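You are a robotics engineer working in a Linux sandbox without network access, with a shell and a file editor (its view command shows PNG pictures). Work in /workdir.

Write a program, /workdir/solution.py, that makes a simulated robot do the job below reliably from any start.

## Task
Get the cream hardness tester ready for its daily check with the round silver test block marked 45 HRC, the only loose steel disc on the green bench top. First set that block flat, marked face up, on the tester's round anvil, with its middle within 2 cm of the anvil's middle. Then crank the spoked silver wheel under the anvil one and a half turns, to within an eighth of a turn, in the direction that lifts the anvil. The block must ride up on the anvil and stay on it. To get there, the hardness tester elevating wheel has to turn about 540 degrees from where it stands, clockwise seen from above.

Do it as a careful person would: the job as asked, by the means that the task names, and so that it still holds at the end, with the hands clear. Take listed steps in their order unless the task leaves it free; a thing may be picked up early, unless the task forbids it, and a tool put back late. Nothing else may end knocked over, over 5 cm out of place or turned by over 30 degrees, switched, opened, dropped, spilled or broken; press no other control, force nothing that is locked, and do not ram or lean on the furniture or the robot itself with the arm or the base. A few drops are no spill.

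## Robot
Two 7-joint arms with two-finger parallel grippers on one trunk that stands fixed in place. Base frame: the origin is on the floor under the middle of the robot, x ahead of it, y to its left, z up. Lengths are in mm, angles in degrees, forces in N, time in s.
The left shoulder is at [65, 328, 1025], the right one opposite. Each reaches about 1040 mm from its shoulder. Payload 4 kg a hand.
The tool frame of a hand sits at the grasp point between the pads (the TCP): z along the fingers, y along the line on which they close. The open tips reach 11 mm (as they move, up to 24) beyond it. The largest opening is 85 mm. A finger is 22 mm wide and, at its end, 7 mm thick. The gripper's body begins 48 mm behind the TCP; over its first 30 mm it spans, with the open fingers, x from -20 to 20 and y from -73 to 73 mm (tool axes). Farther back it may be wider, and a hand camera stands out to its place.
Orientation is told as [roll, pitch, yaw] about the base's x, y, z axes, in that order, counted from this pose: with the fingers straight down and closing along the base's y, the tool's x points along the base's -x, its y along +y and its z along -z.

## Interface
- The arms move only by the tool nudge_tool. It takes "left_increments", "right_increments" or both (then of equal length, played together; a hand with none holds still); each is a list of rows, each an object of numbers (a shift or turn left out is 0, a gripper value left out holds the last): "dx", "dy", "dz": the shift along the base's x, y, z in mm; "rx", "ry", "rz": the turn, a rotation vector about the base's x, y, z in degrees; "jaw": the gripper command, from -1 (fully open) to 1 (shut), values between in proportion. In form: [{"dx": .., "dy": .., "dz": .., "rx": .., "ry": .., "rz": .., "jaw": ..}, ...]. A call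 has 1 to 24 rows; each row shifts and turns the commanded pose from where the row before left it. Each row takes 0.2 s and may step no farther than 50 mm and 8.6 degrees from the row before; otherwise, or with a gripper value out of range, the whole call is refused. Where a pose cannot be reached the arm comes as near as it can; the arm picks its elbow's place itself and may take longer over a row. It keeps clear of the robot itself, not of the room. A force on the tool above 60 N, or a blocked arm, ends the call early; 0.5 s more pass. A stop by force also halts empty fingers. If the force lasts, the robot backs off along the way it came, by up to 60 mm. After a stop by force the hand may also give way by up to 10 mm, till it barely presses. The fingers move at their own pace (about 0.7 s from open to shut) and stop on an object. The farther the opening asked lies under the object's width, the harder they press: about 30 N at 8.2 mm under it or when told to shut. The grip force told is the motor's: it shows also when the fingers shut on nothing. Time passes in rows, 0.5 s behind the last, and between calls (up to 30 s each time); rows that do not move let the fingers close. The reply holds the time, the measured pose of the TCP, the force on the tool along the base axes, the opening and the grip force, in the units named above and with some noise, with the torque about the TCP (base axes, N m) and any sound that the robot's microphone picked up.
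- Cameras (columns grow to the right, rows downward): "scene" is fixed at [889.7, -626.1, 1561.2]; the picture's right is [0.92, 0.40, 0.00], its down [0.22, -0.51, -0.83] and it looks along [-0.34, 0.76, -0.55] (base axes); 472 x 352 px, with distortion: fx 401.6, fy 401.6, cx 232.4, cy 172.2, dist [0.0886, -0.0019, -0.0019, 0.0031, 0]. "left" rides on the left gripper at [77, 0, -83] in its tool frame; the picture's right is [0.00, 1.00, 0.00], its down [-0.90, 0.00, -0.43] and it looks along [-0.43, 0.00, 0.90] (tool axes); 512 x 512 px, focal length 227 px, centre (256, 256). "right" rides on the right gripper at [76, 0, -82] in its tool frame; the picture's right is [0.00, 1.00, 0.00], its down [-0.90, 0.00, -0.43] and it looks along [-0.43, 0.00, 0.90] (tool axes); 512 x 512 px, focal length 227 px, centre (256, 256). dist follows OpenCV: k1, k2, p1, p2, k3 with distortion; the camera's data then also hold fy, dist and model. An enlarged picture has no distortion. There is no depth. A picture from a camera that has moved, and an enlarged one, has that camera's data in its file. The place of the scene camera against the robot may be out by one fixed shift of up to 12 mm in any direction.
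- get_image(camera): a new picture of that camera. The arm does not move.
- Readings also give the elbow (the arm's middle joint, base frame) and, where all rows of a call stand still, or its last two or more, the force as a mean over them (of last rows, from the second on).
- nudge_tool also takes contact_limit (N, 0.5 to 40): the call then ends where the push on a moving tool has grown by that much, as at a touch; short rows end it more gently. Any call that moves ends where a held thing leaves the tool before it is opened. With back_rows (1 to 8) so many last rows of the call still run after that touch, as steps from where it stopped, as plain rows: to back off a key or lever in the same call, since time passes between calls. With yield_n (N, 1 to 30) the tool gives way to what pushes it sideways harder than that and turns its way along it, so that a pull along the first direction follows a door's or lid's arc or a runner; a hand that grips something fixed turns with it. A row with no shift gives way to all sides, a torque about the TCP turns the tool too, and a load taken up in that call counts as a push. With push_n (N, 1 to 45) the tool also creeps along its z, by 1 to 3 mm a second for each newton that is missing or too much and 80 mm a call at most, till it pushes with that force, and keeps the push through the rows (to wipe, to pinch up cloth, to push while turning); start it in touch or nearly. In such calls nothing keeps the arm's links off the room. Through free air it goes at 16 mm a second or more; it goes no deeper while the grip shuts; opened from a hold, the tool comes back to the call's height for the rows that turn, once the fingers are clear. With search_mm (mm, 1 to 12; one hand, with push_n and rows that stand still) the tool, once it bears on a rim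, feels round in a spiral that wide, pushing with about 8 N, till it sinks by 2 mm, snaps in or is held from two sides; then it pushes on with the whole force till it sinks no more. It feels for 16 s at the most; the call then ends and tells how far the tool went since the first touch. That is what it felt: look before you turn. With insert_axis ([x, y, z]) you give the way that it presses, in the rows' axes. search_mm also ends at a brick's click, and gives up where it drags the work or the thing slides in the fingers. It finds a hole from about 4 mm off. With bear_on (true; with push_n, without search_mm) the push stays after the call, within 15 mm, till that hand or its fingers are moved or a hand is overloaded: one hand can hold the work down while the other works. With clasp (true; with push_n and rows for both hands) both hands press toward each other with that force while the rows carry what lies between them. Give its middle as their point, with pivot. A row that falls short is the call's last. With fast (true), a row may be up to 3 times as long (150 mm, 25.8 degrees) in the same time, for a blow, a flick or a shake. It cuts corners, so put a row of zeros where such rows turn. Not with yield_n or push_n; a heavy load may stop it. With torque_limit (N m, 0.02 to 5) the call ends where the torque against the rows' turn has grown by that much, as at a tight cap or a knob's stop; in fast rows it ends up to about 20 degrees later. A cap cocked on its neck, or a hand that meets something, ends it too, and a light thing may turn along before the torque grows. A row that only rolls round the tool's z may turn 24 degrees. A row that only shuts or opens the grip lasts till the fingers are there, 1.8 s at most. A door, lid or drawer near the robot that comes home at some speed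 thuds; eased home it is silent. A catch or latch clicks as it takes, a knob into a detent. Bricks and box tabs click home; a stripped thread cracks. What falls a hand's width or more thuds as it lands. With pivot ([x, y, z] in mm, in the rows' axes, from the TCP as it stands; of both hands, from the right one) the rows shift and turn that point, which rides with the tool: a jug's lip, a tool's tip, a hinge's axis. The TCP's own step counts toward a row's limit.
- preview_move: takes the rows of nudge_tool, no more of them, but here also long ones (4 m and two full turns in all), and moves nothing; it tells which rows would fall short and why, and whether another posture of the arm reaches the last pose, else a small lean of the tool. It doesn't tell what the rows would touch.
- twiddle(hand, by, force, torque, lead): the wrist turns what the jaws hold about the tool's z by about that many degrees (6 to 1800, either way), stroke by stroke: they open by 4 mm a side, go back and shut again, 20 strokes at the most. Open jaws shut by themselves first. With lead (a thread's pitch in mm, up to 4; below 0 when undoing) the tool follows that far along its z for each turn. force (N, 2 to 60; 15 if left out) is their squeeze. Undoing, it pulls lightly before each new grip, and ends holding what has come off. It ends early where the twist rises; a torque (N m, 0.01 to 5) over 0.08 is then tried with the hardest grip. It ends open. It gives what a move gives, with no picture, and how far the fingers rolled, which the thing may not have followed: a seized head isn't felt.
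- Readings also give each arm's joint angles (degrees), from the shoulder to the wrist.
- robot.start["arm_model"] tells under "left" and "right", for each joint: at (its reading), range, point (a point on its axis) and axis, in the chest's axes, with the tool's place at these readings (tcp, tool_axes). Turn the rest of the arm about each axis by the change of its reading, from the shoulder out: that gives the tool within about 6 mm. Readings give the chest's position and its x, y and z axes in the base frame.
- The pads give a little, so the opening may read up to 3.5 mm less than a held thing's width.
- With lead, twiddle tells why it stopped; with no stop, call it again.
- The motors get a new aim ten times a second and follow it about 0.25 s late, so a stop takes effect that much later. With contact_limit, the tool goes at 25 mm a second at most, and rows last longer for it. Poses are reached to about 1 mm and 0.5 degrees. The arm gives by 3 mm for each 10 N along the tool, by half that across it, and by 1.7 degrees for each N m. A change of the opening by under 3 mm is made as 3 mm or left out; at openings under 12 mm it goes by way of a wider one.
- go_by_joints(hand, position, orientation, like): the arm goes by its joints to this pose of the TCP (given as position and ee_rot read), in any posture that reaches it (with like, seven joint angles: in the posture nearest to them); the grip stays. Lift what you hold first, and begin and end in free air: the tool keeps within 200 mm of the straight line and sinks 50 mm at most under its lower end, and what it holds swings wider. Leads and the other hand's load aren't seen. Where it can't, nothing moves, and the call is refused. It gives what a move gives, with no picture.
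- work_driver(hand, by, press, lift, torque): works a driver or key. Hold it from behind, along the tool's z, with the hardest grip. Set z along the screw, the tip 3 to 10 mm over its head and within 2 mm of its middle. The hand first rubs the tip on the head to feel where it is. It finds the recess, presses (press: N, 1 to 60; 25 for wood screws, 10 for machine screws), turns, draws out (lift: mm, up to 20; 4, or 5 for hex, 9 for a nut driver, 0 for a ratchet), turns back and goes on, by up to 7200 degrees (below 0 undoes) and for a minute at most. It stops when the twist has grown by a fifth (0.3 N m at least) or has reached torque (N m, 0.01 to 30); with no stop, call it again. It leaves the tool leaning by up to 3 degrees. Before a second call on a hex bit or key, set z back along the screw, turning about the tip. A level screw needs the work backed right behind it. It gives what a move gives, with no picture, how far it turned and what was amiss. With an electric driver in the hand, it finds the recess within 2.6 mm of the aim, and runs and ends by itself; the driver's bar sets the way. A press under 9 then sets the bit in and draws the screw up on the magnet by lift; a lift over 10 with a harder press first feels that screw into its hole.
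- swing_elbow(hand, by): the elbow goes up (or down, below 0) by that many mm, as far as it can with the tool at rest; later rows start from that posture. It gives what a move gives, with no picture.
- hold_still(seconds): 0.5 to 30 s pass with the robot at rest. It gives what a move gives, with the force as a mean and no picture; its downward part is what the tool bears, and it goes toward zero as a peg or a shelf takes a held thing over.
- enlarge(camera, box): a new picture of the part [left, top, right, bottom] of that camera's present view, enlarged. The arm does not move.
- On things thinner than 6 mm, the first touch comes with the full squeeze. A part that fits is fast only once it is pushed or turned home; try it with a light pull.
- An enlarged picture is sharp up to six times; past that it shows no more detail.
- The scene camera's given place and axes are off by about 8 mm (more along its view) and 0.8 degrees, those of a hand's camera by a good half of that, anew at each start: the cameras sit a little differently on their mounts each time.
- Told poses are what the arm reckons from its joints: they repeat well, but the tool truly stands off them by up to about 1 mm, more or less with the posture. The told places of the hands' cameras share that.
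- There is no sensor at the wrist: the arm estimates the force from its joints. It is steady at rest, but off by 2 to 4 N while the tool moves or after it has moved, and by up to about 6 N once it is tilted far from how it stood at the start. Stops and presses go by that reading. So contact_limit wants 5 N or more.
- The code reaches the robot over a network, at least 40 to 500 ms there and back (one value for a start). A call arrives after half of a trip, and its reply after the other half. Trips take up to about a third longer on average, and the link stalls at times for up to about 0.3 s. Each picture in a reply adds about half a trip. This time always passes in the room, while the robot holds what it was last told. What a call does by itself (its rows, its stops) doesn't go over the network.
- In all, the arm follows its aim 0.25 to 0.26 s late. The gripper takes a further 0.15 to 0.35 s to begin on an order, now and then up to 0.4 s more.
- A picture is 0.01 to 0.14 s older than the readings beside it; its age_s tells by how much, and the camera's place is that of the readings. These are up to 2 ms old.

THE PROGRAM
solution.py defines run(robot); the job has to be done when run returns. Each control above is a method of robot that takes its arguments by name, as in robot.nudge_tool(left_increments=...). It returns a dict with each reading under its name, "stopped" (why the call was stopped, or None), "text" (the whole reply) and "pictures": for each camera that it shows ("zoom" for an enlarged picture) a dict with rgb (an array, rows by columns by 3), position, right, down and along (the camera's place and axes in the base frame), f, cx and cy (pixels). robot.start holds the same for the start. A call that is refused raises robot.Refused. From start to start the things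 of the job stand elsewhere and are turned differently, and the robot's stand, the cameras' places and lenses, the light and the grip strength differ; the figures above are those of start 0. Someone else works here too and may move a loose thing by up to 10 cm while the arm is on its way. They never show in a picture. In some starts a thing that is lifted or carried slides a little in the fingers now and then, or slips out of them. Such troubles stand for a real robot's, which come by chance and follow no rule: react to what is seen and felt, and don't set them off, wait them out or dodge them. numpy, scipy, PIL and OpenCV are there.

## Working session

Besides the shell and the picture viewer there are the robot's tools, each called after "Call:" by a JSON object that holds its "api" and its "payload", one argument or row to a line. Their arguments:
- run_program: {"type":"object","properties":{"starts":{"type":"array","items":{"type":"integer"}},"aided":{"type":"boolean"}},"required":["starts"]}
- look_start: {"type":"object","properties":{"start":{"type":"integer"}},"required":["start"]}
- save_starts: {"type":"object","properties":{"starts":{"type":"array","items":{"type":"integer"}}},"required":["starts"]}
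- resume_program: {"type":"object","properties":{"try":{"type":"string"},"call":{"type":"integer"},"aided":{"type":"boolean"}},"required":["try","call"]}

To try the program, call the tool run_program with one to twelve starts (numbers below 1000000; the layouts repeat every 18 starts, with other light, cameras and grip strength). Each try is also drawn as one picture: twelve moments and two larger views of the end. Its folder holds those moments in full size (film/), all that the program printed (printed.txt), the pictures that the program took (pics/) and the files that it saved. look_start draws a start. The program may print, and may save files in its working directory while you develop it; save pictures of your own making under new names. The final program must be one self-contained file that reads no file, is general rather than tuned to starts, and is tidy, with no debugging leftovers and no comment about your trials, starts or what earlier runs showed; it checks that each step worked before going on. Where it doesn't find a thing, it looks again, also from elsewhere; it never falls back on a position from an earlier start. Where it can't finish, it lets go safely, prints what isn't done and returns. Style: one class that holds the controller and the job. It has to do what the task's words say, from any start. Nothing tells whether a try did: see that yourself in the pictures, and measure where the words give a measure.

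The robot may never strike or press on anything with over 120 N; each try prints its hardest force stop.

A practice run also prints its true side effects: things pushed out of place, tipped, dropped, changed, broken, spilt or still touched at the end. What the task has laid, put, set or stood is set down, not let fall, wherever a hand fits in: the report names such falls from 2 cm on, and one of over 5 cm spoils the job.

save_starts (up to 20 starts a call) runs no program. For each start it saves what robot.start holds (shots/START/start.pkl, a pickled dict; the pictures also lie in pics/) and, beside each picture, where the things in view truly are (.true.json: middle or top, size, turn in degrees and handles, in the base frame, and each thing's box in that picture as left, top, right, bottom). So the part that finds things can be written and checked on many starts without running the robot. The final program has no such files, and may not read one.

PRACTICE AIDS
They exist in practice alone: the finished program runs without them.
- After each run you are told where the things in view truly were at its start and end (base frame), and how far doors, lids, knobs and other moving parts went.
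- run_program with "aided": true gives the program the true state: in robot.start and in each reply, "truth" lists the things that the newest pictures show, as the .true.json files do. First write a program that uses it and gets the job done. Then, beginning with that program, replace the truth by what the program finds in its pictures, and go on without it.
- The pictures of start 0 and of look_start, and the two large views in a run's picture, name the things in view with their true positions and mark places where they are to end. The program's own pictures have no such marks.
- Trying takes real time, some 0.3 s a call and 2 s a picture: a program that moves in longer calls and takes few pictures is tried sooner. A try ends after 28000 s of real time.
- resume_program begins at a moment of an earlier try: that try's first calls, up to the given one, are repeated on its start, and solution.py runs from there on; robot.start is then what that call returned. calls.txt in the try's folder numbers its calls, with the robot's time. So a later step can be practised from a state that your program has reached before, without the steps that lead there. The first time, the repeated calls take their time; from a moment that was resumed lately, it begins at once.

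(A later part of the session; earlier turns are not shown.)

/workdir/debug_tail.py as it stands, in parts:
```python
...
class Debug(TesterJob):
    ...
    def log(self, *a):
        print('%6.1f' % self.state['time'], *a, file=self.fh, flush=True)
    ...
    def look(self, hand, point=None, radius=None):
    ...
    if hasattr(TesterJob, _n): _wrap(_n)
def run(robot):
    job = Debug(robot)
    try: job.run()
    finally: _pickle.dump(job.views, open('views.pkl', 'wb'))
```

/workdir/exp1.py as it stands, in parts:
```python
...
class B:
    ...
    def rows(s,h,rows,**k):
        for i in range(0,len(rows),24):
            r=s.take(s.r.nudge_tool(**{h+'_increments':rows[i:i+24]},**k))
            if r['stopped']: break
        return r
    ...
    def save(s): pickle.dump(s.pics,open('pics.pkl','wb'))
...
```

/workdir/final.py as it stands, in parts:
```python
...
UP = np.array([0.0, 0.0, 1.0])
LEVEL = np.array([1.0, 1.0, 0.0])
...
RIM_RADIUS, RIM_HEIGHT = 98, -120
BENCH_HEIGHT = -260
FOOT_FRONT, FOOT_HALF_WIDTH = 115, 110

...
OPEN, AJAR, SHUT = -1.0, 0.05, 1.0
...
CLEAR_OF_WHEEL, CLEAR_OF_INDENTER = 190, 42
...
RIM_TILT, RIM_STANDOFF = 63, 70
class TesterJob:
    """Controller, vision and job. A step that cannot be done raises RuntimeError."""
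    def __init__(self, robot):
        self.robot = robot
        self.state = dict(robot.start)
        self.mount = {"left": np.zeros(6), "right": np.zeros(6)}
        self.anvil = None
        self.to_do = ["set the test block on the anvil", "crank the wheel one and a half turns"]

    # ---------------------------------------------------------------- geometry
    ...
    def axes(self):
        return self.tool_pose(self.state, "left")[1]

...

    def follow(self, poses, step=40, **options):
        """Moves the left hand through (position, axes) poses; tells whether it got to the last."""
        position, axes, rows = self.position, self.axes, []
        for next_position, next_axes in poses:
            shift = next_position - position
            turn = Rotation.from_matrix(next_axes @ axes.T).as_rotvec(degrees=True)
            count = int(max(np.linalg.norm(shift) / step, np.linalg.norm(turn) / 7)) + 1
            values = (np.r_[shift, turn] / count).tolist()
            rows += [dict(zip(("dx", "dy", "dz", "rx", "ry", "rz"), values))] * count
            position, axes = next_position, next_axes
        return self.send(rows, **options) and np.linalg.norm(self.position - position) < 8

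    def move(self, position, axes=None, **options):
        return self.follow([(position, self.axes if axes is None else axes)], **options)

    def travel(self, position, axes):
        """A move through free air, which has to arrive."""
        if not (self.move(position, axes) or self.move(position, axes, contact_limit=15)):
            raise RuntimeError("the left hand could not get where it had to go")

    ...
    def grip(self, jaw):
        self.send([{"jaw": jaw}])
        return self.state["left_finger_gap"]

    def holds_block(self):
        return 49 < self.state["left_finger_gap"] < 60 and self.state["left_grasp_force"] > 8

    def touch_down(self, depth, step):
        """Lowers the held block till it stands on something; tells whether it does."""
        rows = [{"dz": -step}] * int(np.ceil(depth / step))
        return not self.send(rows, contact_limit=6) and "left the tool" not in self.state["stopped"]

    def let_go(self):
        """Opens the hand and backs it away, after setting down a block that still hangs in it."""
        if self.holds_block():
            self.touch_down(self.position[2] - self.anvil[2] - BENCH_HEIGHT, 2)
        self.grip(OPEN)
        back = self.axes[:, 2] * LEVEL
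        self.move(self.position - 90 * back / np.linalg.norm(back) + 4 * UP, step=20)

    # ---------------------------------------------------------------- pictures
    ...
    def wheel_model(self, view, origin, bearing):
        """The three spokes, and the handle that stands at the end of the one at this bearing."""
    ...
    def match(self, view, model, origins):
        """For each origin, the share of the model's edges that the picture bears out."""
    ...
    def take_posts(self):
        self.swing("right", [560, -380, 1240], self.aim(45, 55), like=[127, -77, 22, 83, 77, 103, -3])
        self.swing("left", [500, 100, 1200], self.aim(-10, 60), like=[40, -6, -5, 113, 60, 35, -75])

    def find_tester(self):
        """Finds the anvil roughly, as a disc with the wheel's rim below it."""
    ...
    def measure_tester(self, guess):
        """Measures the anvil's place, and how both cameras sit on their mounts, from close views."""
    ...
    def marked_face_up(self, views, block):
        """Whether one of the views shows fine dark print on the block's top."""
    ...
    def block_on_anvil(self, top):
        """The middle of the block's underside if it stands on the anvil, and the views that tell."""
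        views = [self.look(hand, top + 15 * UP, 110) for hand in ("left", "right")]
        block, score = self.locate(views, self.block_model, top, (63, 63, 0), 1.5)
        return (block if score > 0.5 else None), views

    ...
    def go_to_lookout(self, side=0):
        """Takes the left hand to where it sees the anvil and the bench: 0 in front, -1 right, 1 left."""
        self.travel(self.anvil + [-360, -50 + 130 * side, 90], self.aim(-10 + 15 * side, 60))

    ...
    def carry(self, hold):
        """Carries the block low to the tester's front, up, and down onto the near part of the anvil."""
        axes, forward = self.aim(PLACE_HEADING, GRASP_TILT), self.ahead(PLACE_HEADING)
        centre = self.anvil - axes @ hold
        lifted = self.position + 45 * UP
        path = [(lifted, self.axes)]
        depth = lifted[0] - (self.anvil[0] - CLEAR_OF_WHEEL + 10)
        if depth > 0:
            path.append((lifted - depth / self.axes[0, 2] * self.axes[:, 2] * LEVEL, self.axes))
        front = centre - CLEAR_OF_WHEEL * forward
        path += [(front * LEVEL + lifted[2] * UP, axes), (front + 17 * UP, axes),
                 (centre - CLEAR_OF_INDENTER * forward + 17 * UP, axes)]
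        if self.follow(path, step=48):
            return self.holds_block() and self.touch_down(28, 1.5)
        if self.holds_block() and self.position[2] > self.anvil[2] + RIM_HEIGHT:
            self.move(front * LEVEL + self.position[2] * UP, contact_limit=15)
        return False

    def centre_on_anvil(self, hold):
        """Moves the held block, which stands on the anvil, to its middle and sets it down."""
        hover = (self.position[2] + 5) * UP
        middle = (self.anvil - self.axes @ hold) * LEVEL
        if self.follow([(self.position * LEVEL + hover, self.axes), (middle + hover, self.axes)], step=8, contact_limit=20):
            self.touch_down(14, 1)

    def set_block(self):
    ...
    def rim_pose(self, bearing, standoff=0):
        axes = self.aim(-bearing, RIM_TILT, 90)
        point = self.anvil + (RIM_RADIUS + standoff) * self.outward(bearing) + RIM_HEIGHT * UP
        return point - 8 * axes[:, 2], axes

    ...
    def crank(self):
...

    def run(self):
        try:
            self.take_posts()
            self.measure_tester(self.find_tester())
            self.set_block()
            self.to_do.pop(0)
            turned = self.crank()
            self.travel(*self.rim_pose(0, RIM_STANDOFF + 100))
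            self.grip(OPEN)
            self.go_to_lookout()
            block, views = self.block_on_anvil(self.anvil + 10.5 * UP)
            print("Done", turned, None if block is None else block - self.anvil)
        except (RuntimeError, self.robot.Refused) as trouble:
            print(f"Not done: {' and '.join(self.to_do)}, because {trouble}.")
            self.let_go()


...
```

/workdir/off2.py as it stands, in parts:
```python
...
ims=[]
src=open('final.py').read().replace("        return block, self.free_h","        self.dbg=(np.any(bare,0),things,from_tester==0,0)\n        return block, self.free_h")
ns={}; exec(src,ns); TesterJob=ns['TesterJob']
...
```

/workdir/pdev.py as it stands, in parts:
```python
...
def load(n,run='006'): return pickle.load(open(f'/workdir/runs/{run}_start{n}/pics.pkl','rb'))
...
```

```bash
cd /workdir; cut -c1-190 runs/010_start5/log.txt | sed -e "s/{'contact_limit': \([0-9]*\)}/cl\1/" -e 's/stopped in row//' -e 's/(left hand): the force on the tool changed.*/CONTACT/' | head -70; grep read_wheel runs/010_start0/log.txt | sed "s/{.*'wheel'//" | cut -c1-60
```

```text
  20.1   send 1 {} [500.1, 100.0, 1199.6] F [1.7, -1.0, -1.3] gap 85.2 0.0 J [35, -6, -10, 113, 59, 34, -74] E [24, 362, 1443] 
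  20.1 find_tester -> [ 878.  103. 1108.]  
  25.1   send 7 {} [661.4, -22.1, 1128.5] F [-0.1, -0.8, -1.1] gap 85.2 0.0 J [53, 50, -7, 64, 88, 86, -113] E [256, 77, 1298] 
  25.1 locate -> ([ 883.67  105.33 1109.67], 0.69)  
  29.7   send 15 {} [697.8, 102.5, 1168.0] F [0.5, -1.5, -0.4] gap 85.2 0.1 J [34, 20, 1, 103, 113, 35, -37] E [183, 252, 1420] 
  29.7 locate -> ([ 886.33  100.   1109.67], 0.57)  
  33.9   send 13 {} [661.2, 228.9, 1128.0] F [0.7, -2.7, -0.1] gap 85.2 0.0 J [-59, 60, -92, 120, 160, 28, -103] E [238, 646, 1239] 
  33.9 locate -> ([ 887.     97.33 1109.67], 0.71)  
  33.9 locate -> ([ 878.41  108.13 1106.46], 0.69)  
  33.9 measure_tester -> None  ('[ 878.75   99.79 1110.12]', '[-0.9   3.93 -6.87  0.01  0.46  0.07]', '[ 6.11  3.13 -5.99  0.    0.    0.  ]', {'block': [734.0, -201.0, 868.0, 0], 'anvil': [
  37.9   send 6 {} [519.7, 50.0, 1198.8] F [1.3, -2.4, 0.5] gap 85.2 0.0 J [-23, 12, -84, 105, 77, 52, -87] E [133, 373, 1437] 
  37.9 locate -> ([ 841.5   102.54 1110.12], 0.17)  
  37.9 block_on_anvil -> (None, ..) {'block': [734.0, -201.0, 868.0, 0], 'anvil': [880.0, 100.0, 1110.0], 'wheel': -0.0} 
  37.9 block_on_bench -> ([ 730.75 -200.21  850.12], -23.44) {'block': [734.0, -201.0, 868.0, 0], 'anvil': [880.0, 100.0, 1110.0], 'wheel': -0.0} 
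  42.8   send 9 {} [629.5, -156.5, 973.6] F [3.0, -0.6, 0.7] gap 85.2 0.1 J [20, 56, -53, 97, 135, 62, -118] E [389, 219, 1263] 
  42.8 locate -> ([ 733.25 -201.37  850.12], 0.89)  
  47.5   send 3 cl12 [663.7, -171.3, 891.0] F [-0.2, -2.0, 0.8] gap 85.2 0.0 J [22, 67, -49, 91, 144, 62, -122] E [421, 195, 1194] 
  47.5 locate -> ([ 733.08 -201.87  850.12], 0.87)  
  51.7   send 6 cl12 [733.4, -202.2, 872.4] F [-1.0, -2.5, -0.3] gap 85.2 0.0 J [24, 72, -47, 74, 142, 51, -115] E [429, 174, 1156] 
  54.4   send 1 {} [733.4, -201.4, 873.2] F [-2.2, -0.4, 1.2] gap 55.6 38.3 J [24, 72, -47, 74, 142, 51, -115] E [428, 175, 1156] 
  54.4 locate -> ([ 732.58 -201.71  850.12], 0.89)  
  54.4 marked_face_up -> True  
  54.4 grasp -> [-21.6    0.7    8.13] {'block': [734.0, -201.0, 868.0, 0], 'anvil': [880.0, 100.0, 1110.0], 'wheel': -0.0} 
  56.6   send 19 {} [697.7, -81.7, 918.2] F [-0.2, -1.6, 0.2] gap 0.0 12.2 J [11, 61, -49, 98, 146, 58, -124] E [421, 267, 1231]  5 (left hand): the held thing left the tool; t
  56.6 carry -> False {'block': [703.0, -188.0, 868.0, 0], 'anvil': [880.0, 100.0, 1110.0], 'wheel': -0.0} 
  58.5   send 1 {} [697.7, -81.8, 918.3] F [1.0, -1.9, 0.0] gap 85.2 0.0 J [11, 61, -49, 98, 146, 58, -124] E [421, 267, 1231] 
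  60.2   send 5 {} [614.0, -49.4, 922.8] F [-0.6, -1.6, 0.7] gap 85.2 0.1 J [10, 58, -52, 115, 146, 70, -131] E [408, 274, 1255] 
  60.2 let_go -> None  
  62.6   send 8 {} [519.2, 49.8, 1199.4] F [1.5, -2.8, -0.5] gap 85.2 0.1 J [-22, 10, -82, 105, 74, 49, -86] E [118, 365, 1440] 
  62.6 locate -> ([ 843.5   101.04 1110.12], 0.17)  
  62.6 block_on_anvil -> (None, ..) {'block': [703.0, -188.0, 868.0, 0], 'anvil': [880.0, 100.0, 1110.0], 'wheel': -0.0} 
  62.6 block_on_bench -> ([ 698.75 -186.21  850.12], -24.06) {'block': [703.0, -188.0, 868.0, 0], 'anvil': [880.0, 100.0, 1110.0], 'wheel': -0.0} 
  67.3   send 8 {} [597.7, -140.9, 973.0] F [0.6, -2.6, 0.9] gap 85.2 0.2 J [20, 53, -52, 104, 135, 64, -123] E [375, 221, 1282] 
  67.3 locate -> ([ 701.91 -188.04  850.12], 0.88)  
  71.9   send 3 cl12 [634.2, -157.9, 892.0] F [-0.4, -1.3, 0.6] gap 85.2 0.0 J [22, 64, -47, 98, 145, 65, -127] E [412, 194, 1211] 
  71.9 locate -> ([ 702.08 -188.21  850.12], 0.88)  
  76.8   send 6 cl12 [701.2, -188.3, 872.2] F [0.0, -1.3, -0.6] gap 85.2 0.0 J [23, 70, -45, 82, 145, 54, -121] E [424, 182, 1175] 
  78.8   send 1 {} [701.4, -188.0, 872.5] F [-0.8, 0.7, 1.8] gap 54.4 38.9 J [23, 70, -45, 82, 145, 54, -121] E [424, 182, 1175] 
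  78.8 locate -> ([ 701.25 -188.04  850.12], 0.89)  
  78.8 marked_face_up -> True  
  78.8 grasp -> [-20.78   0.13   8.3 ] {'block': [703.0, -188.0, 868.0, 0], 'anvil': [880.0, 100.0, 1110.0], 'wheel': -0.0} 
  82.1   send 18 {} [695.3, 148.3, 965.8] F [-0.3, -0.9, -0.6] gap 0.0 21.3 J [-17, 48, -50, 119, 158, 52, -135] E [353, 428, 1310]  11 (left hand): the held thing left the too
  82.1 carry -> False {'block': [694.0, 61.0, 868.0, 0], 'anvil': [880.0, 100.0, 1110.0], 'wheel': -0.0} 
  84.0   send 1 {} [695.2, 148.3, 966.1] F [0.7, -1.2, 0.0] gap 85.2 0.1 J [-17, 48, -50, 119, 158, 52, -134] E [353, 429, 1310] 
  85.7   send 5 {} [608.1, 172.1, 970.1] F [0.5, -1.6, -1.2] gap 85.2 0.0 J [-21, 44, -54, 135, 159, 62, -140] E [324, 440, 1334] 
  85.7 let_go -> None  
  88.2   send 7 {} [518.8, 49.2, 1200.1] F [1.4, 0.1, -0.5] gap 85.2 0.0 J [-16, 6, -71, 105, 69, 44, -82] E [93, 350, 1444] 
  88.2 locate -> ([ 845.5   103.54 1110.12], 0.16)  
  88.2 block_on_anvil -> (None, ..) {'block': [694.0, 61.0, 868.0, 0], 'anvil': [880.0, 100.0, 1110.0], 'wheel': -0.0} 
  88.2 block_on_bench -> ([688.75  59.79 850.12], -8.27) {'block': [694.0, 61.0, 868.0, 0], 'anvil': [880.0, 100.0, 1110.0], 'wheel': -0.0} 
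  91.8   send 6 {} [579.8, 75.5, 971.9] F [0.9, -2.0, -0.4] gap 85.2 0.0 J [8, 42, -49, 129, 134, 75, -143] E [339, 301, 1339] 
  91.8 locate -> ([693.25  60.29 850.12], 0.91)  
  96.4   send 3 cl12 [618.9, 71.3, 892.4] F [1.2, -1.7, 0.4] gap 85.2 0.1 J [9, 56, -42, 124, 144, 80, -146] E [404, 281, 1262] 
  96.4 locate -> ([693.41  60.46 850.12], 0.93)  
 100.6   send 6 cl12 [694.0, 60.9, 871.3] F [0.2, -3.0, -0.1] gap 85.2 0.0 J [6, 60, -40, 111, 149, 69, -140] E [422, 296, 1237] 
 102.6   send 1 {} [693.6, 60.6, 871.3] F [0.7, -3.1, -0.3] gap 55.6 38.1 J [6, 60, -40, 111, 149, 69, -140] E [422, 296, 1237] 
 102.6 locate -> ([692.58  60.63 850.12], 0.91)  
 102.6 marked_face_up -> True  
 102.6 grasp -> [-19.98   0.1    7.1 ] {'block': [694.0, 61.0, 868.0, 0], 'anvil': [880.0, 100.0, 1110.0], 'wheel': -0.0} 
 104.6   send 12 {} [695.7, 149.2, 965.5] F [1.8, -2.6, -0.5] gap 2.0 0.1 J [-13, 45, -44, 119, 160, 50, -141] E [343, 405, 1327]  5 (left hand): the held thing left the tool; 
 104.6 carry -> False {'block': [697.0, 61.0, 868.0, 0], 'anvil': [880.0, 100.0, 1110.0], 'wheel': -0.0} 
 106.6   send 1 {} [695.8, 149.0, 965.7] F [0.8, -2.2, -1.3] gap 85.2 0.1 J [-13, 45, -44, 119, 160, 50, -141] E [344, 405, 1327] 
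 108.3   send 5 {} [608.7, 172.2, 969.4] F [1.4, -2.8, -1.4] gap 85.2 0.1 J [-17, 40, -47, 135, 161, 60, -146] E [313, 415, 1350] 
 108.3 let_go -> None  
 110.9   send 7 {} [518.6, 49.4, 1200.3] F [3.0, -0.7, 0.5] gap 85.2 0.1 J [1, 3, -51, 105, 65, 40, -80] E [74, 337, 1445] 
 110.9 locate -> ([ 845.5   103.04 1110.12], 0.18)  
 110.9 block_on_anvil -> (None, ..) {'block': [697.0, 61.0, 868.0, 0], 'anvil': [880.0, 100.0, 1110.0], 'wheel': -0.0} 
 110.9 block_on_bench -> ([692.75  59.79 850.12], -8.14) {'block': [697.0, 61.0, 868.0, 0], 'anvil': [880.0, 100.0, 1110.0], 'wheel': -0.0} 
 114.8   send 6 {} [584.1, 75.3, 972.5] F [0.3, -1.0, 1.2] gap 85.2 0.0 J [14, 38, -38, 129, 134, 68, -148] E [309, 277, 1360] 
 114.8 locate -> ([696.25  60.96 850.12], 0.91)  
 206.4 read_wheel -> (0, 0.56) : -0.0} 
 223.8 read_wheel -> (19.0, 0.56) : 17.2} 
 244.3 read_wheel -> (86.0, 0.46) : 85.0} 
 263.2 read_wheel -> (143.0, 0.46) : 143.2} 
 285.1 read_wheel -> (207.0, 0.54) : 206.2} 
 304.0 read_wheel -> (260.0, 0.54) : 260.2} 
 324.9 read_wheel -> (329.0, 0.53) : 328.7} 
 342.4 read_wheel -> (377.0, 0.54) : 375.6} 
 362.9 read_wheel -> (442.0, 0.51) : 440.8} 
 383.0 read_wheel -> (502.0, 0.46) : 502.1} 
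 400.7 read_wheel -> (540.0, 0.55) : 539.7} 
```

View /workdir/runs/010_start5/film.png

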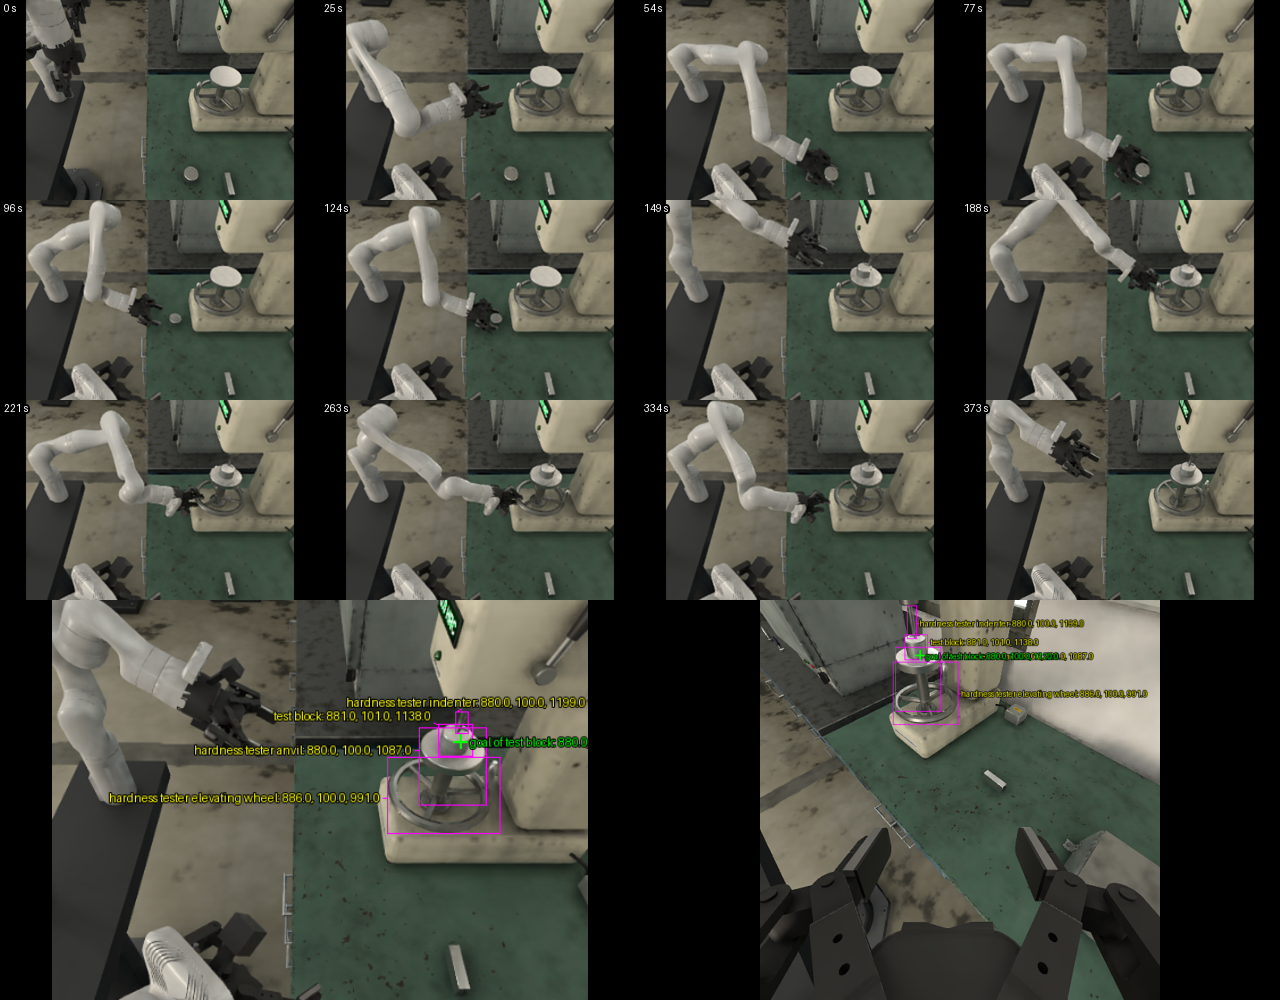

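```bash
cd /workdir && cat > lg.sh <<'E'
#!/bin/bash
sed -e "s/{'contact_limit': \([0-9]*\)}/cl\1/" -e 's/stopped in row//' -e 's/(left hand): the force on the tool changed.*/CONTACT/' -e 's/(left hand): the held thing left.*/SLIP/' -e "s/'anvil': \[[^]]*\], //" -e 's/ J \[[^]]*\] E \[[^]]*\]//' -e 's/  */ /g' runs/$1/log.txt
E
chmod +x lg.sh; ./lg.sh 010_start0 | sed -n '/measure_tester/,/set_block/p' | grep -v -e marked -e 'locate' -e 'let_go' | cut -c1-130 | head -90
```

```text
 35.4 measure_tester -> None ('[ 879.93 148.73 1110.65]', '[-3.49 1.73 -1.06 0.08 -0.34 0.15]', '[ -7.49 2.7 -13.43 0. 0. 0. ]', {
 40.5 send 7 {} [520.0, 100.0, 1200.9] F [0.8, 1.1, -2.6] gap 85.1 0.1 
 40.5 block_on_anvil -> (None, ..) {'block': [739.0, -117.0, 868.0, 0], 'wheel': -0.0} 
 40.5 block_on_bench -> ([ 735.93 -117.27 850.65], -18.56) {'block': [739.0, -117.0, 868.0, 0], 'wheel': -0.0} 
 45.9 send 8 {} [631.9, -82.8, 972.6] F [-0.2, 0.1, -1.3] gap 85.1 0.0 
 50.8 send 3 cl12 [668.3, -93.2, 892.9] F [-0.2, 0.0, -3.3] gap 85.1 0.1 
 55.9 send 6 cl12 [738.7, -117.9, 873.5] F [0.3, -0.5, -2.2] gap 85.1 0.1 
 58.0 send 1 {} [739.1, -118.7, 873.4] F [0.2, 0.1, -2.9] gap 54.3 29.3 
 58.0 grasp -> [-21.34 -0.88 7.91] {'block': [739.0, -117.0, 868.0, 0], 'wheel': -0.0} 
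 60.5 send 18 {} [699.0, 18.0, 918.3] F [1.2, 0.6, -1.7] gap 0.0 24.6 5 SLIP
 60.5 carry -> False {'block': [696.0, -99.0, 868.0, 0], 'wheel': -0.0} 
 62.6 send 1 {} [698.8, 18.0, 918.6] F [1.3, 0.1, -2.0] gap 85.1 0.1 
 64.5 send 5 {} [613.1, 44.9, 922.6] F [-1.3, 2.0, -3.3] gap 85.1 0.1 
 67.7 send 8 {} [520.5, 97.4, 1200.8] F [-1.7, 1.8, -2.8] gap 85.1 0.1 
 67.7 block_on_anvil -> (None, ..) {'block': [696.0, -99.0, 868.0, 0], 'wheel': -0.0} 
 67.7 block_on_bench -> ([691.93 -99.27 850.65], -19.27) {'block': [696.0, -99.0, 868.0, 0], 'wheel': -0.0} 
 72.7 send 8 {} [587.0, -62.4, 971.9] F [-0.2, -1.0, -3.3] gap 85.1 0.0 
 77.6 send 3 cl12 [625.4, -74.3, 892.7] F [-2.5, 1.4, -1.3] gap 85.1 0.0 
 77.6 grasp -> None {'block': [652.0, -173.0, 868.0, 0], 'wheel': -0.0} 
 79.1 send 1 {} [625.5, -74.3, 893.1] F [-2.5, 1.1, -1.3] gap 85.1 0.1 
 81.1 send 5 {} [540.5, -44.8, 897.4] F [-0.4, 0.8, -1.2] gap 85.1 0.1 
 83.8 send 9 {} [520.2, 98.3, 1200.4] F [1.2, 0.9, -2.8] gap 85.1 0.0 
 83.8 block_on_anvil -> (None, ..) {'block': [652.0, -173.0, 868.0, 0], 'wheel': -0.0} 
 83.8 block_on_bench -> ([ 647.93 -177.27 850.65], -25.91) {'block': [652.0, -173.0, 868.0, 0], 'wheel': -0.0} 
 89.6 send 9 {} [549.3, -129.1, 973.5] F [-0.8, 1.9, -2.9] gap 85.1 0.0 
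 95.2 send 3 cl12 [584.2, -139.5, 892.5] F [-0.4, 1.6, 0.0] gap 85.1 0.1 
 99.5 send 6 cl12 [651.8, -173.3, 871.5] F [-1.4, -1.1, -2.3] gap 85.1 0.1 
 101.7 send 1 {} [651.9, -173.4, 872.6] F [-1.0, -0.9, -2.0] gap 54.8 29.2 
 101.7 grasp -> [-20.47 -1.96 7.93] {'block': [652.0, -172.0, 868.0, 0], 'wheel': -0.0} 
 104.0 send 18 {} [672.3, -6.8, 917.5] F [0.5, 1.4, -1.3] gap 0.0 23.9 5 SLIP
 104.0 carry -> False {'block': [668.0, -127.0, 868.0, 0], 'wheel': -0.0} 
 106.0 send 1 {} [672.2, -7.1, 917.1] F [0.6, 0.9, -0.6] gap 84.7 0.0 
 108.0 send 5 {} [588.1, 24.9, 921.6] F [1.9, -0.6, -2.5] gap 84.7 0.0 
 110.8 send 8 {} [519.9, 98.1, 1201.1] F [-1.1, -0.1, -2.0] gap 84.7 0.1 
 110.8 block_on_anvil -> (None, ..) {'block': [668.0, -127.0, 868.0, 0], 'wheel': -0.0} 
 110.8 block_on_bench -> ([ 665.93 -131.27 850.65], -22.38) {'block': [668.0, -127.0, 868.0, 0], 'wheel': -0.0} 
 115.7 send 8 {} [563.9, -89.0, 971.4] F [-0.1, -0.7, -2.0] gap 84.7 0.1 
 120.6 send 3 cl12 [599.5, -97.4, 893.3] F [-1.1, 1.6, -2.4] gap 84.7 0.0 
 125.0 send 6 cl12 [668.1, -127.7, 872.8] F [0.0, 1.1, -2.8] gap 84.7 0.1 
 127.1 send 1 {} [668.1, -127.4, 872.9] F [-1.6, 0.3, -1.9] gap 55.7 29.6 
 127.1 grasp -> [-20.56 -1.23 8.48] {'block': [669.0, -126.0, 868.0, 0], 'wheel': -0.0} 
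 129.2 send 17 {} [680.5, 14.2, 919.1] F [-0.9, 0.0, -1.3] gap 0.0 22.2 5 SLIP
 129.2 carry -> False {'block': [670.0, -120.0, 868.0, 0], 'wheel': -0.0} 
 131.1 send 1 {} [680.7, 14.2, 919.3] F [0.6, 1.2, -0.5] gap 85.1 0.0 
 132.9 send 5 {} [595.7, 43.7, 923.2] F [-0.7, 0.8, -3.9] gap 85.1 0.0 
 135.9 send 8 {} [519.8, 99.0, 1199.9] F [-0.9, 0.9, -2.7] gap 85.1 0.0 
 135.9 block_on_anvil -> (None, ..) {'block': [670.0, -120.0, 868.0, 0], 'wheel': -0.0} 
 135.9 block_on_bench -> ([ 665.93 -123.27 850.65], -21.9) {'block': [670.0, -120.0, 868.0, 0], 'wheel': -0.0} 
 141.2 send 8 {} [563.2, -83.3, 973.1] F [0.4, 0.9, -1.6] gap 85.1 0.0 
 146.0 send 3 cl12 [600.5, -90.8, 892.6] F [0.7, 1.8, -1.7] gap 85.1 0.1 
 150.4 send 6 cl12 [670.2, -119.6, 873.2] F [-0.9, 0.8, -1.7] gap 85.1 0.0 
 152.7 send 1 {} [669.8, -119.9, 873.5] F [-1.0, 0.4, -1.2] gap 54.3 30.0 
 152.7 grasp -> [-21.24 -1.16 8.42] {'block': [670.0, -119.0, 868.0, 0], 'wheel': -0.0} 
 154.9 send 17 {} [681.8, 17.5, 919.4] F [-0.9, 1.5, -2.8] gap 0.0 22.5 5 SLIP
 154.9 carry -> False {'block': [685.0, -110.0, 868.0, 0], 'wheel': -0.0} 
 156.8 send 1 {} [682.0, 17.3, 919.8] F [-0.5, 1.3, -3.0] gap 85.1 0.1 
 158.6 send 5 {} [596.1, 46.9, 923.1] F [0.5, 0.7, -1.9] gap 85.1 0.0 
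 161.7 send 8 {} [520.1, 98.5, 1200.8] F [-0.1, 0.6, -3.9] gap 85.1 0.0 
 161.7 block_on_anvil -> (None, ..) {'block': [685.0, -110.0, 868.0, 0], 'wheel': -0.0} 
 161.7 block_on_bench -> ([ 681.93 -115.27 850.65], -20.69) {'block': [685.0, -110.0, 868.0, 0], 'wheel': -0.0} 
 166.8 send 8 {} [579.6, -77.0, 972.7] F [-1.1, -0.4, -1.0] gap 85.1 0.1 
 171.7 send 3 cl12 [614.8, -84.1, 892.7] F [0.2, 0.9, -3.0] gap 85.1 0.1 
 176.1 send 6 cl12 [686.1, -110.3, 872.5] F [-0.7, 0.4, -1.8] gap 85.1 0.1 
 178.3 send 1 {} [685.6, -110.6, 872.9] F [-0.7, 0.6, -1.6] gap 55.7 29.3 
 178.3 grasp -> [-20.83 -1.47 7.83] {'block': [686.0, -110.0, 868.0, 0], 'wheel': -0.0} 
 183.7 send 17 {} [839.8, 158.2, 1149.0] F [-1.1, 0.7, -8.0] gap 55.2 28.8 
 187.5 send 19 cl6 [839.7, 158.6, 1135.5] F [0.9, 1.2, -5.0] gap 55.2 28.6 14 CONTACT
 187.5 carry -> True {'block': [839.0, 160.0, 1128.0, 0], 'wheel': -0.0} 
 190.3 send 7 cl20 [879.7, 146.4, 1140.1] F [-0.5, 0.1, -9.5] gap 55.2 28.8 
 193.3 send 14 cl6 [880.0, 147.8, 1135.6] F [-1.6, 1.6, -4.9] gap 55.2 29.3 10 CONTACT
 193.3 centre_on_anvil -> None 
 194.9 send 143 cl6 [879.7, 146.9, 1135.5] F [-1.4, 0.4, -4.1] gap 55.2 28.7 4 CONTACT
 197.6 send 1 {} [880.0, 145.9, 1135.5] F [0.1, 1.1, -1.4] gap 85.1 0.1 
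 199.4 send 5 {} [791.8, 168.9, 1139.8] F [-1.0, 0.5, -2.9] gap 85.1 0.1 
 203.0 send 8 {} [521.6, 99.2, 1200.1] F [-0.3, 1.6, -3.0] gap 85.1 0.1 
 203.0 block_on_anvil -> ([ 879.68 147.98 1110.65], ..) {'block': [879.0, 149.0, 1128.0, 0], 'wheel': -0.0} 
 203.0 set_block -> None 
```

```bash
cd /workdir && python3 - <<'E'
s=open('final.py').read()
def rep(a,b):
    global s
    assert s.count(a)==1,(s.count(a),a)
    s=s.replace(a,b)
rep('''        """Moves the left hand through (position, axes) poses; tells whether it got to the last."""''','''        """Eases the left hand through (position, axes) poses; tells whether it got to the last."""''')
rep('''            count = int(max(np.linalg.norm(shift) / step, np.linalg.norm(turn) / 7)) + 1
            values = (np.r_[shift, turn] / count).tolist()
            rows += [dict(zip(("dx", "dy", "dz", "rx", "ry", "rz"), values))] * count
''','''            count = int(np.pi / 2 * max(np.linalg.norm(shift) / step, np.linalg.norm(turn) / 8)) + 1
            for share in -np.diff(np.cos(np.linspace(0, np.pi, count + 1))) / 2:
                rows.append(dict(zip(("dx", "dy", "dz", "rx", "ry", "rz"), (share * np.r_[shift, turn]).tolist())))
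''')
rep("def follow(self, poses, step=40, **options)","def follow(self, poses, step=48, **options)")
rep('''    def let_go(self):''','''    def let_go(self, jaw=OPEN):''')
rep('''        self.grip(OPEN)
        back = self.axes[:, 2] * LEVEL
        self.move(self.position - 90 * back / np.linalg.norm(back) + 4 * UP, step=20)
''','''        self.grip(jaw)
        self.move(self.position - 100 * self.axes[:, 2] * LEVEL + 4 * UP, step=25)
''')
rep('''        path += [(front * LEVEL + lifted[2] * UP, axes), (front + 17 * UP, axes),
                 (centre - CLEAR_OF_INDENTER * forward + 17 * UP, axes)]
        if self.follow(path, step=48):
''','''        path.append((front * LEVEL + lifted[2] * UP, axes))
        over_wheel = [(front + 17 * UP, axes), (centre - CLEAR_OF_INDENTER * forward + 17 * UP, axes)]
        if self.follow(path, step=35) and self.holds_block() and self.follow(over_wheel):
''')
rep('''        if self.follow([(self.position * LEVEL + hover, self.axes), (middle + hover, self.axes)], step=8, contact_limit=20):
            self.touch_down(14, 1)
''','''        path = [(self.position * LEVEL + hover, self.axes), (middle + hover, self.axes)]
        if self.follow(path, contact_limit=20) and self.touch_down(14, 1):
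            self.grip(OPEN)
''')
a=s.index("    def run(self):"); b=s.index("def run(robot)")
s=s[:a]+'''    def check_block(self):
        """Makes sure that the block has ridden up on the anvil; gives its distance from the middle."""
        top = self.anvil + ANVIL_RISE * UP
        for side in (0, -1, 1):
            self.go_to_lookout(side)
            block, views = self.block_on_anvil(top)
            if block is not None and np.linalg.norm(block - top) < 20 and self.marked_face_up(views, block):
                return np.linalg.norm(block - top)
        raise RuntimeError("the block is not seen face up in the middle of the raised anvil")

    def run(self):
        steps = ["setting the block on the anvil", "cranking the wheel", "the last check of the block"]
        jaw = OPEN
        try:
            self.take_posts()
            self.measure_tester(self.find_tester())
            self.set_block()
            steps, jaw = steps[1:], AJAR
            turned = self.crank()
            steps = steps[1:]
            self.travel(*self.rim_pose(0, RIM_STANDOFF + 100))
            self.grip(OPEN)
            distance = self.check_block()
            print(f"Done: the block stands {distance:.0f} mm from the anvil's middle; the wheel turned {turned:.0f} degrees.")
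        except (RuntimeError, self.robot.Refused) as trouble:
            self.let_go(jaw)
            print(f"Not done: {', '.join(steps)}. Reason: {trouble}.")


'''+s[b:]
rep('''        self.to_do = ["set the test block on the anvil", "crank the wheel one and a half turns"]
''','')
rep("BENCH_HEIGHT = -260\n","BENCH_HEIGHT, ANVIL_RISE = -260, 10.5\n")
open('final.py','w').write(s)
E
cat final.py debug_tail.py > solution.py
cat > offv.py <<'E'
import numpy as np, pickle, cv2, sys
from final import *
np.set_printoptions(precision=1,suppress=True,linewidth=200)
class Fake:
    def __init__(s): s.start=pickle.load(open('/workdir/shots/0/start.pkl','rb')); s.q=[]
    def get_image(s,camera): return {'pictures':{camera:s.q.pop(0)}}
    def enlarge(s,camera,box): return {'pictures':{'zoom':s.q.pop(0)}}
def recs(run): return pickle.load(open(f'/workdir/runs/{run}/views.pkl','rb'))
def pic(r): return dict(r['pic'],rgb=cv2.imdecode(r['pic']['rgb'],1))
J=TesterJob(Fake())
def view(r):
    J.mount[r['hand']]=r['mount']; J.anvil=r['anvil']; J.robot.q=[pic(r)]; return J.look(r['hand'])
def sheet(ims,cols,size,out='/workdir/view/m.png'):
    from PIL import Image
    W=Image.new('RGB',(cols*size,((len(ims)-1)//cols+1)*size))
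    for i,im in enumerate(ims): W.paste(Image.fromarray(im).resize((size,size)),(i%cols*size,i//cols*size))
    W.save(out)
E
cat > offw.py <<'E'
from offv import *
for run in sys.argv[1:]:
    R=[r for r in recs(run) if 'read_wheel' in r['ctx']]; ims=[]
    for a,b in zip(R[::2],R[1::2]):
        V=[view(a),view(b)]; t=b['true'].get('wheel',0); B=np.arange(0,360,2.)
        S=np.array([[J.match(v,J.wheel_model(v,J.anvil,t+x),J.anvil[None])[0] for x in B] for v in V]); m=S.mean(0)
        d=np.abs((B+180)%360-180); off=(d>15)&(np.abs(d-120)>15)
        print('%.0f'%t,'true %.2f %.2f'%tuple(S[:,d<5].max(1)),'mean %.2f alias %.2f other %.2f'%(m[d<5].max(),m[np.abs(d-120)<8].max(),m[off].max()),end=' | ')
        ims+=[pic(a)['rgb'],pic(b)['rgb']]
sheet(ims[:12],4,300)
E
python3 offw.py 010_start0
```

```text
-0 true 0.57 0.67 mean 0.62 alias 0.46 other 0.26 | 17 true 0.62 0.61 mean 0.61 alias 0.34 other 0.35 | 85 true 0.46 0.59 mean 0.49 alias 0.38 other 0.32 | 143 true 0.57 0.43 mean 0.45 alias 0.41 other 0.32 | 206 true 0.61 0.60 mean 0.55 alias 0.35 other 0.33 | 260 true 0.70 0.61 mean 0.66 alias 0.43 other 0.35 | 329 true 0.64 0.57 mean 0.59 alias 0.50 other 0.37 | 376 true 0.61 0.63 mean 0.61 alias 0.36 other 0.37 | 441 true 0.51 0.72 mean 0.55 alias 0.48 other 0.33 | 502 true 0.62 0.46 mean 0.49 alias 0.43 other 0.35 | 540 true 0.60 0.61 mean 0.61 alias 0.45 other 0.30 | 
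```

View /workdir/view/m.png

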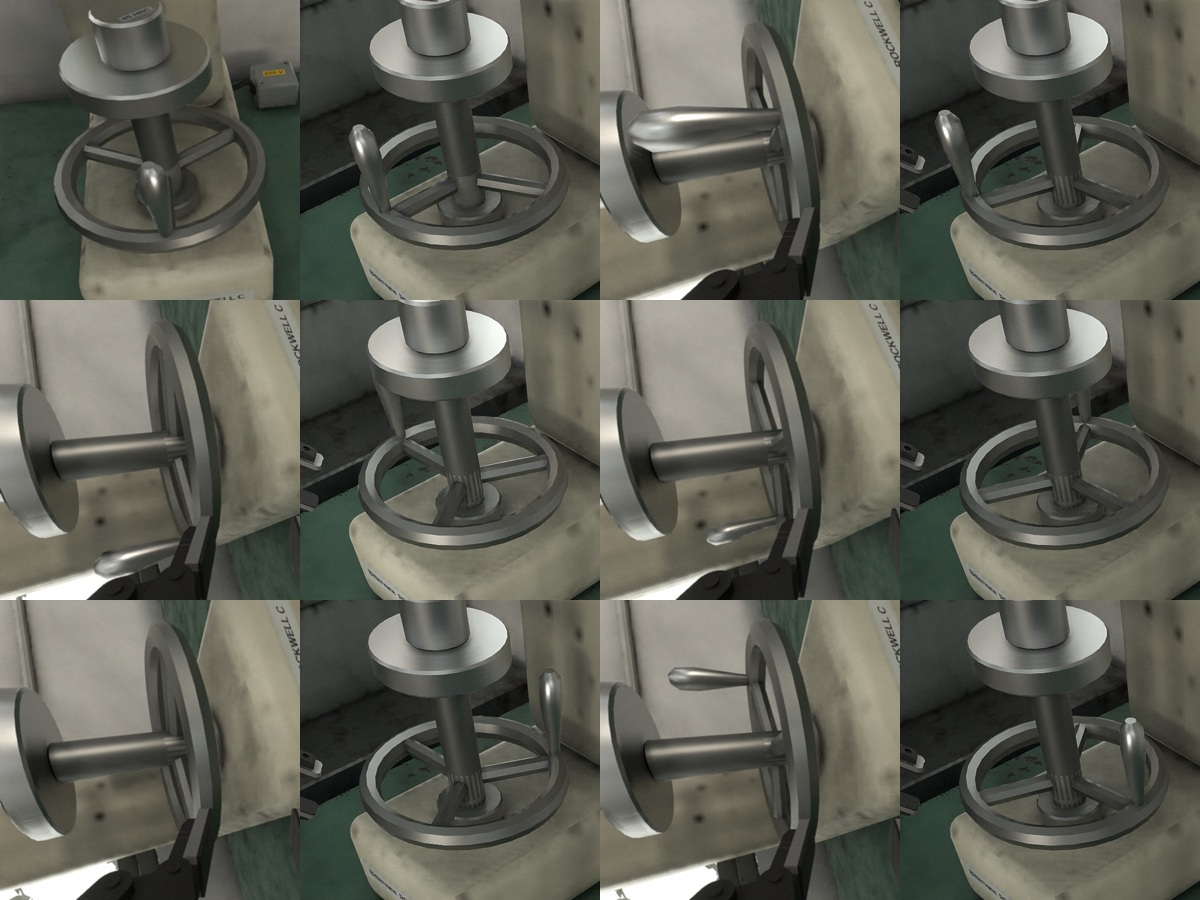

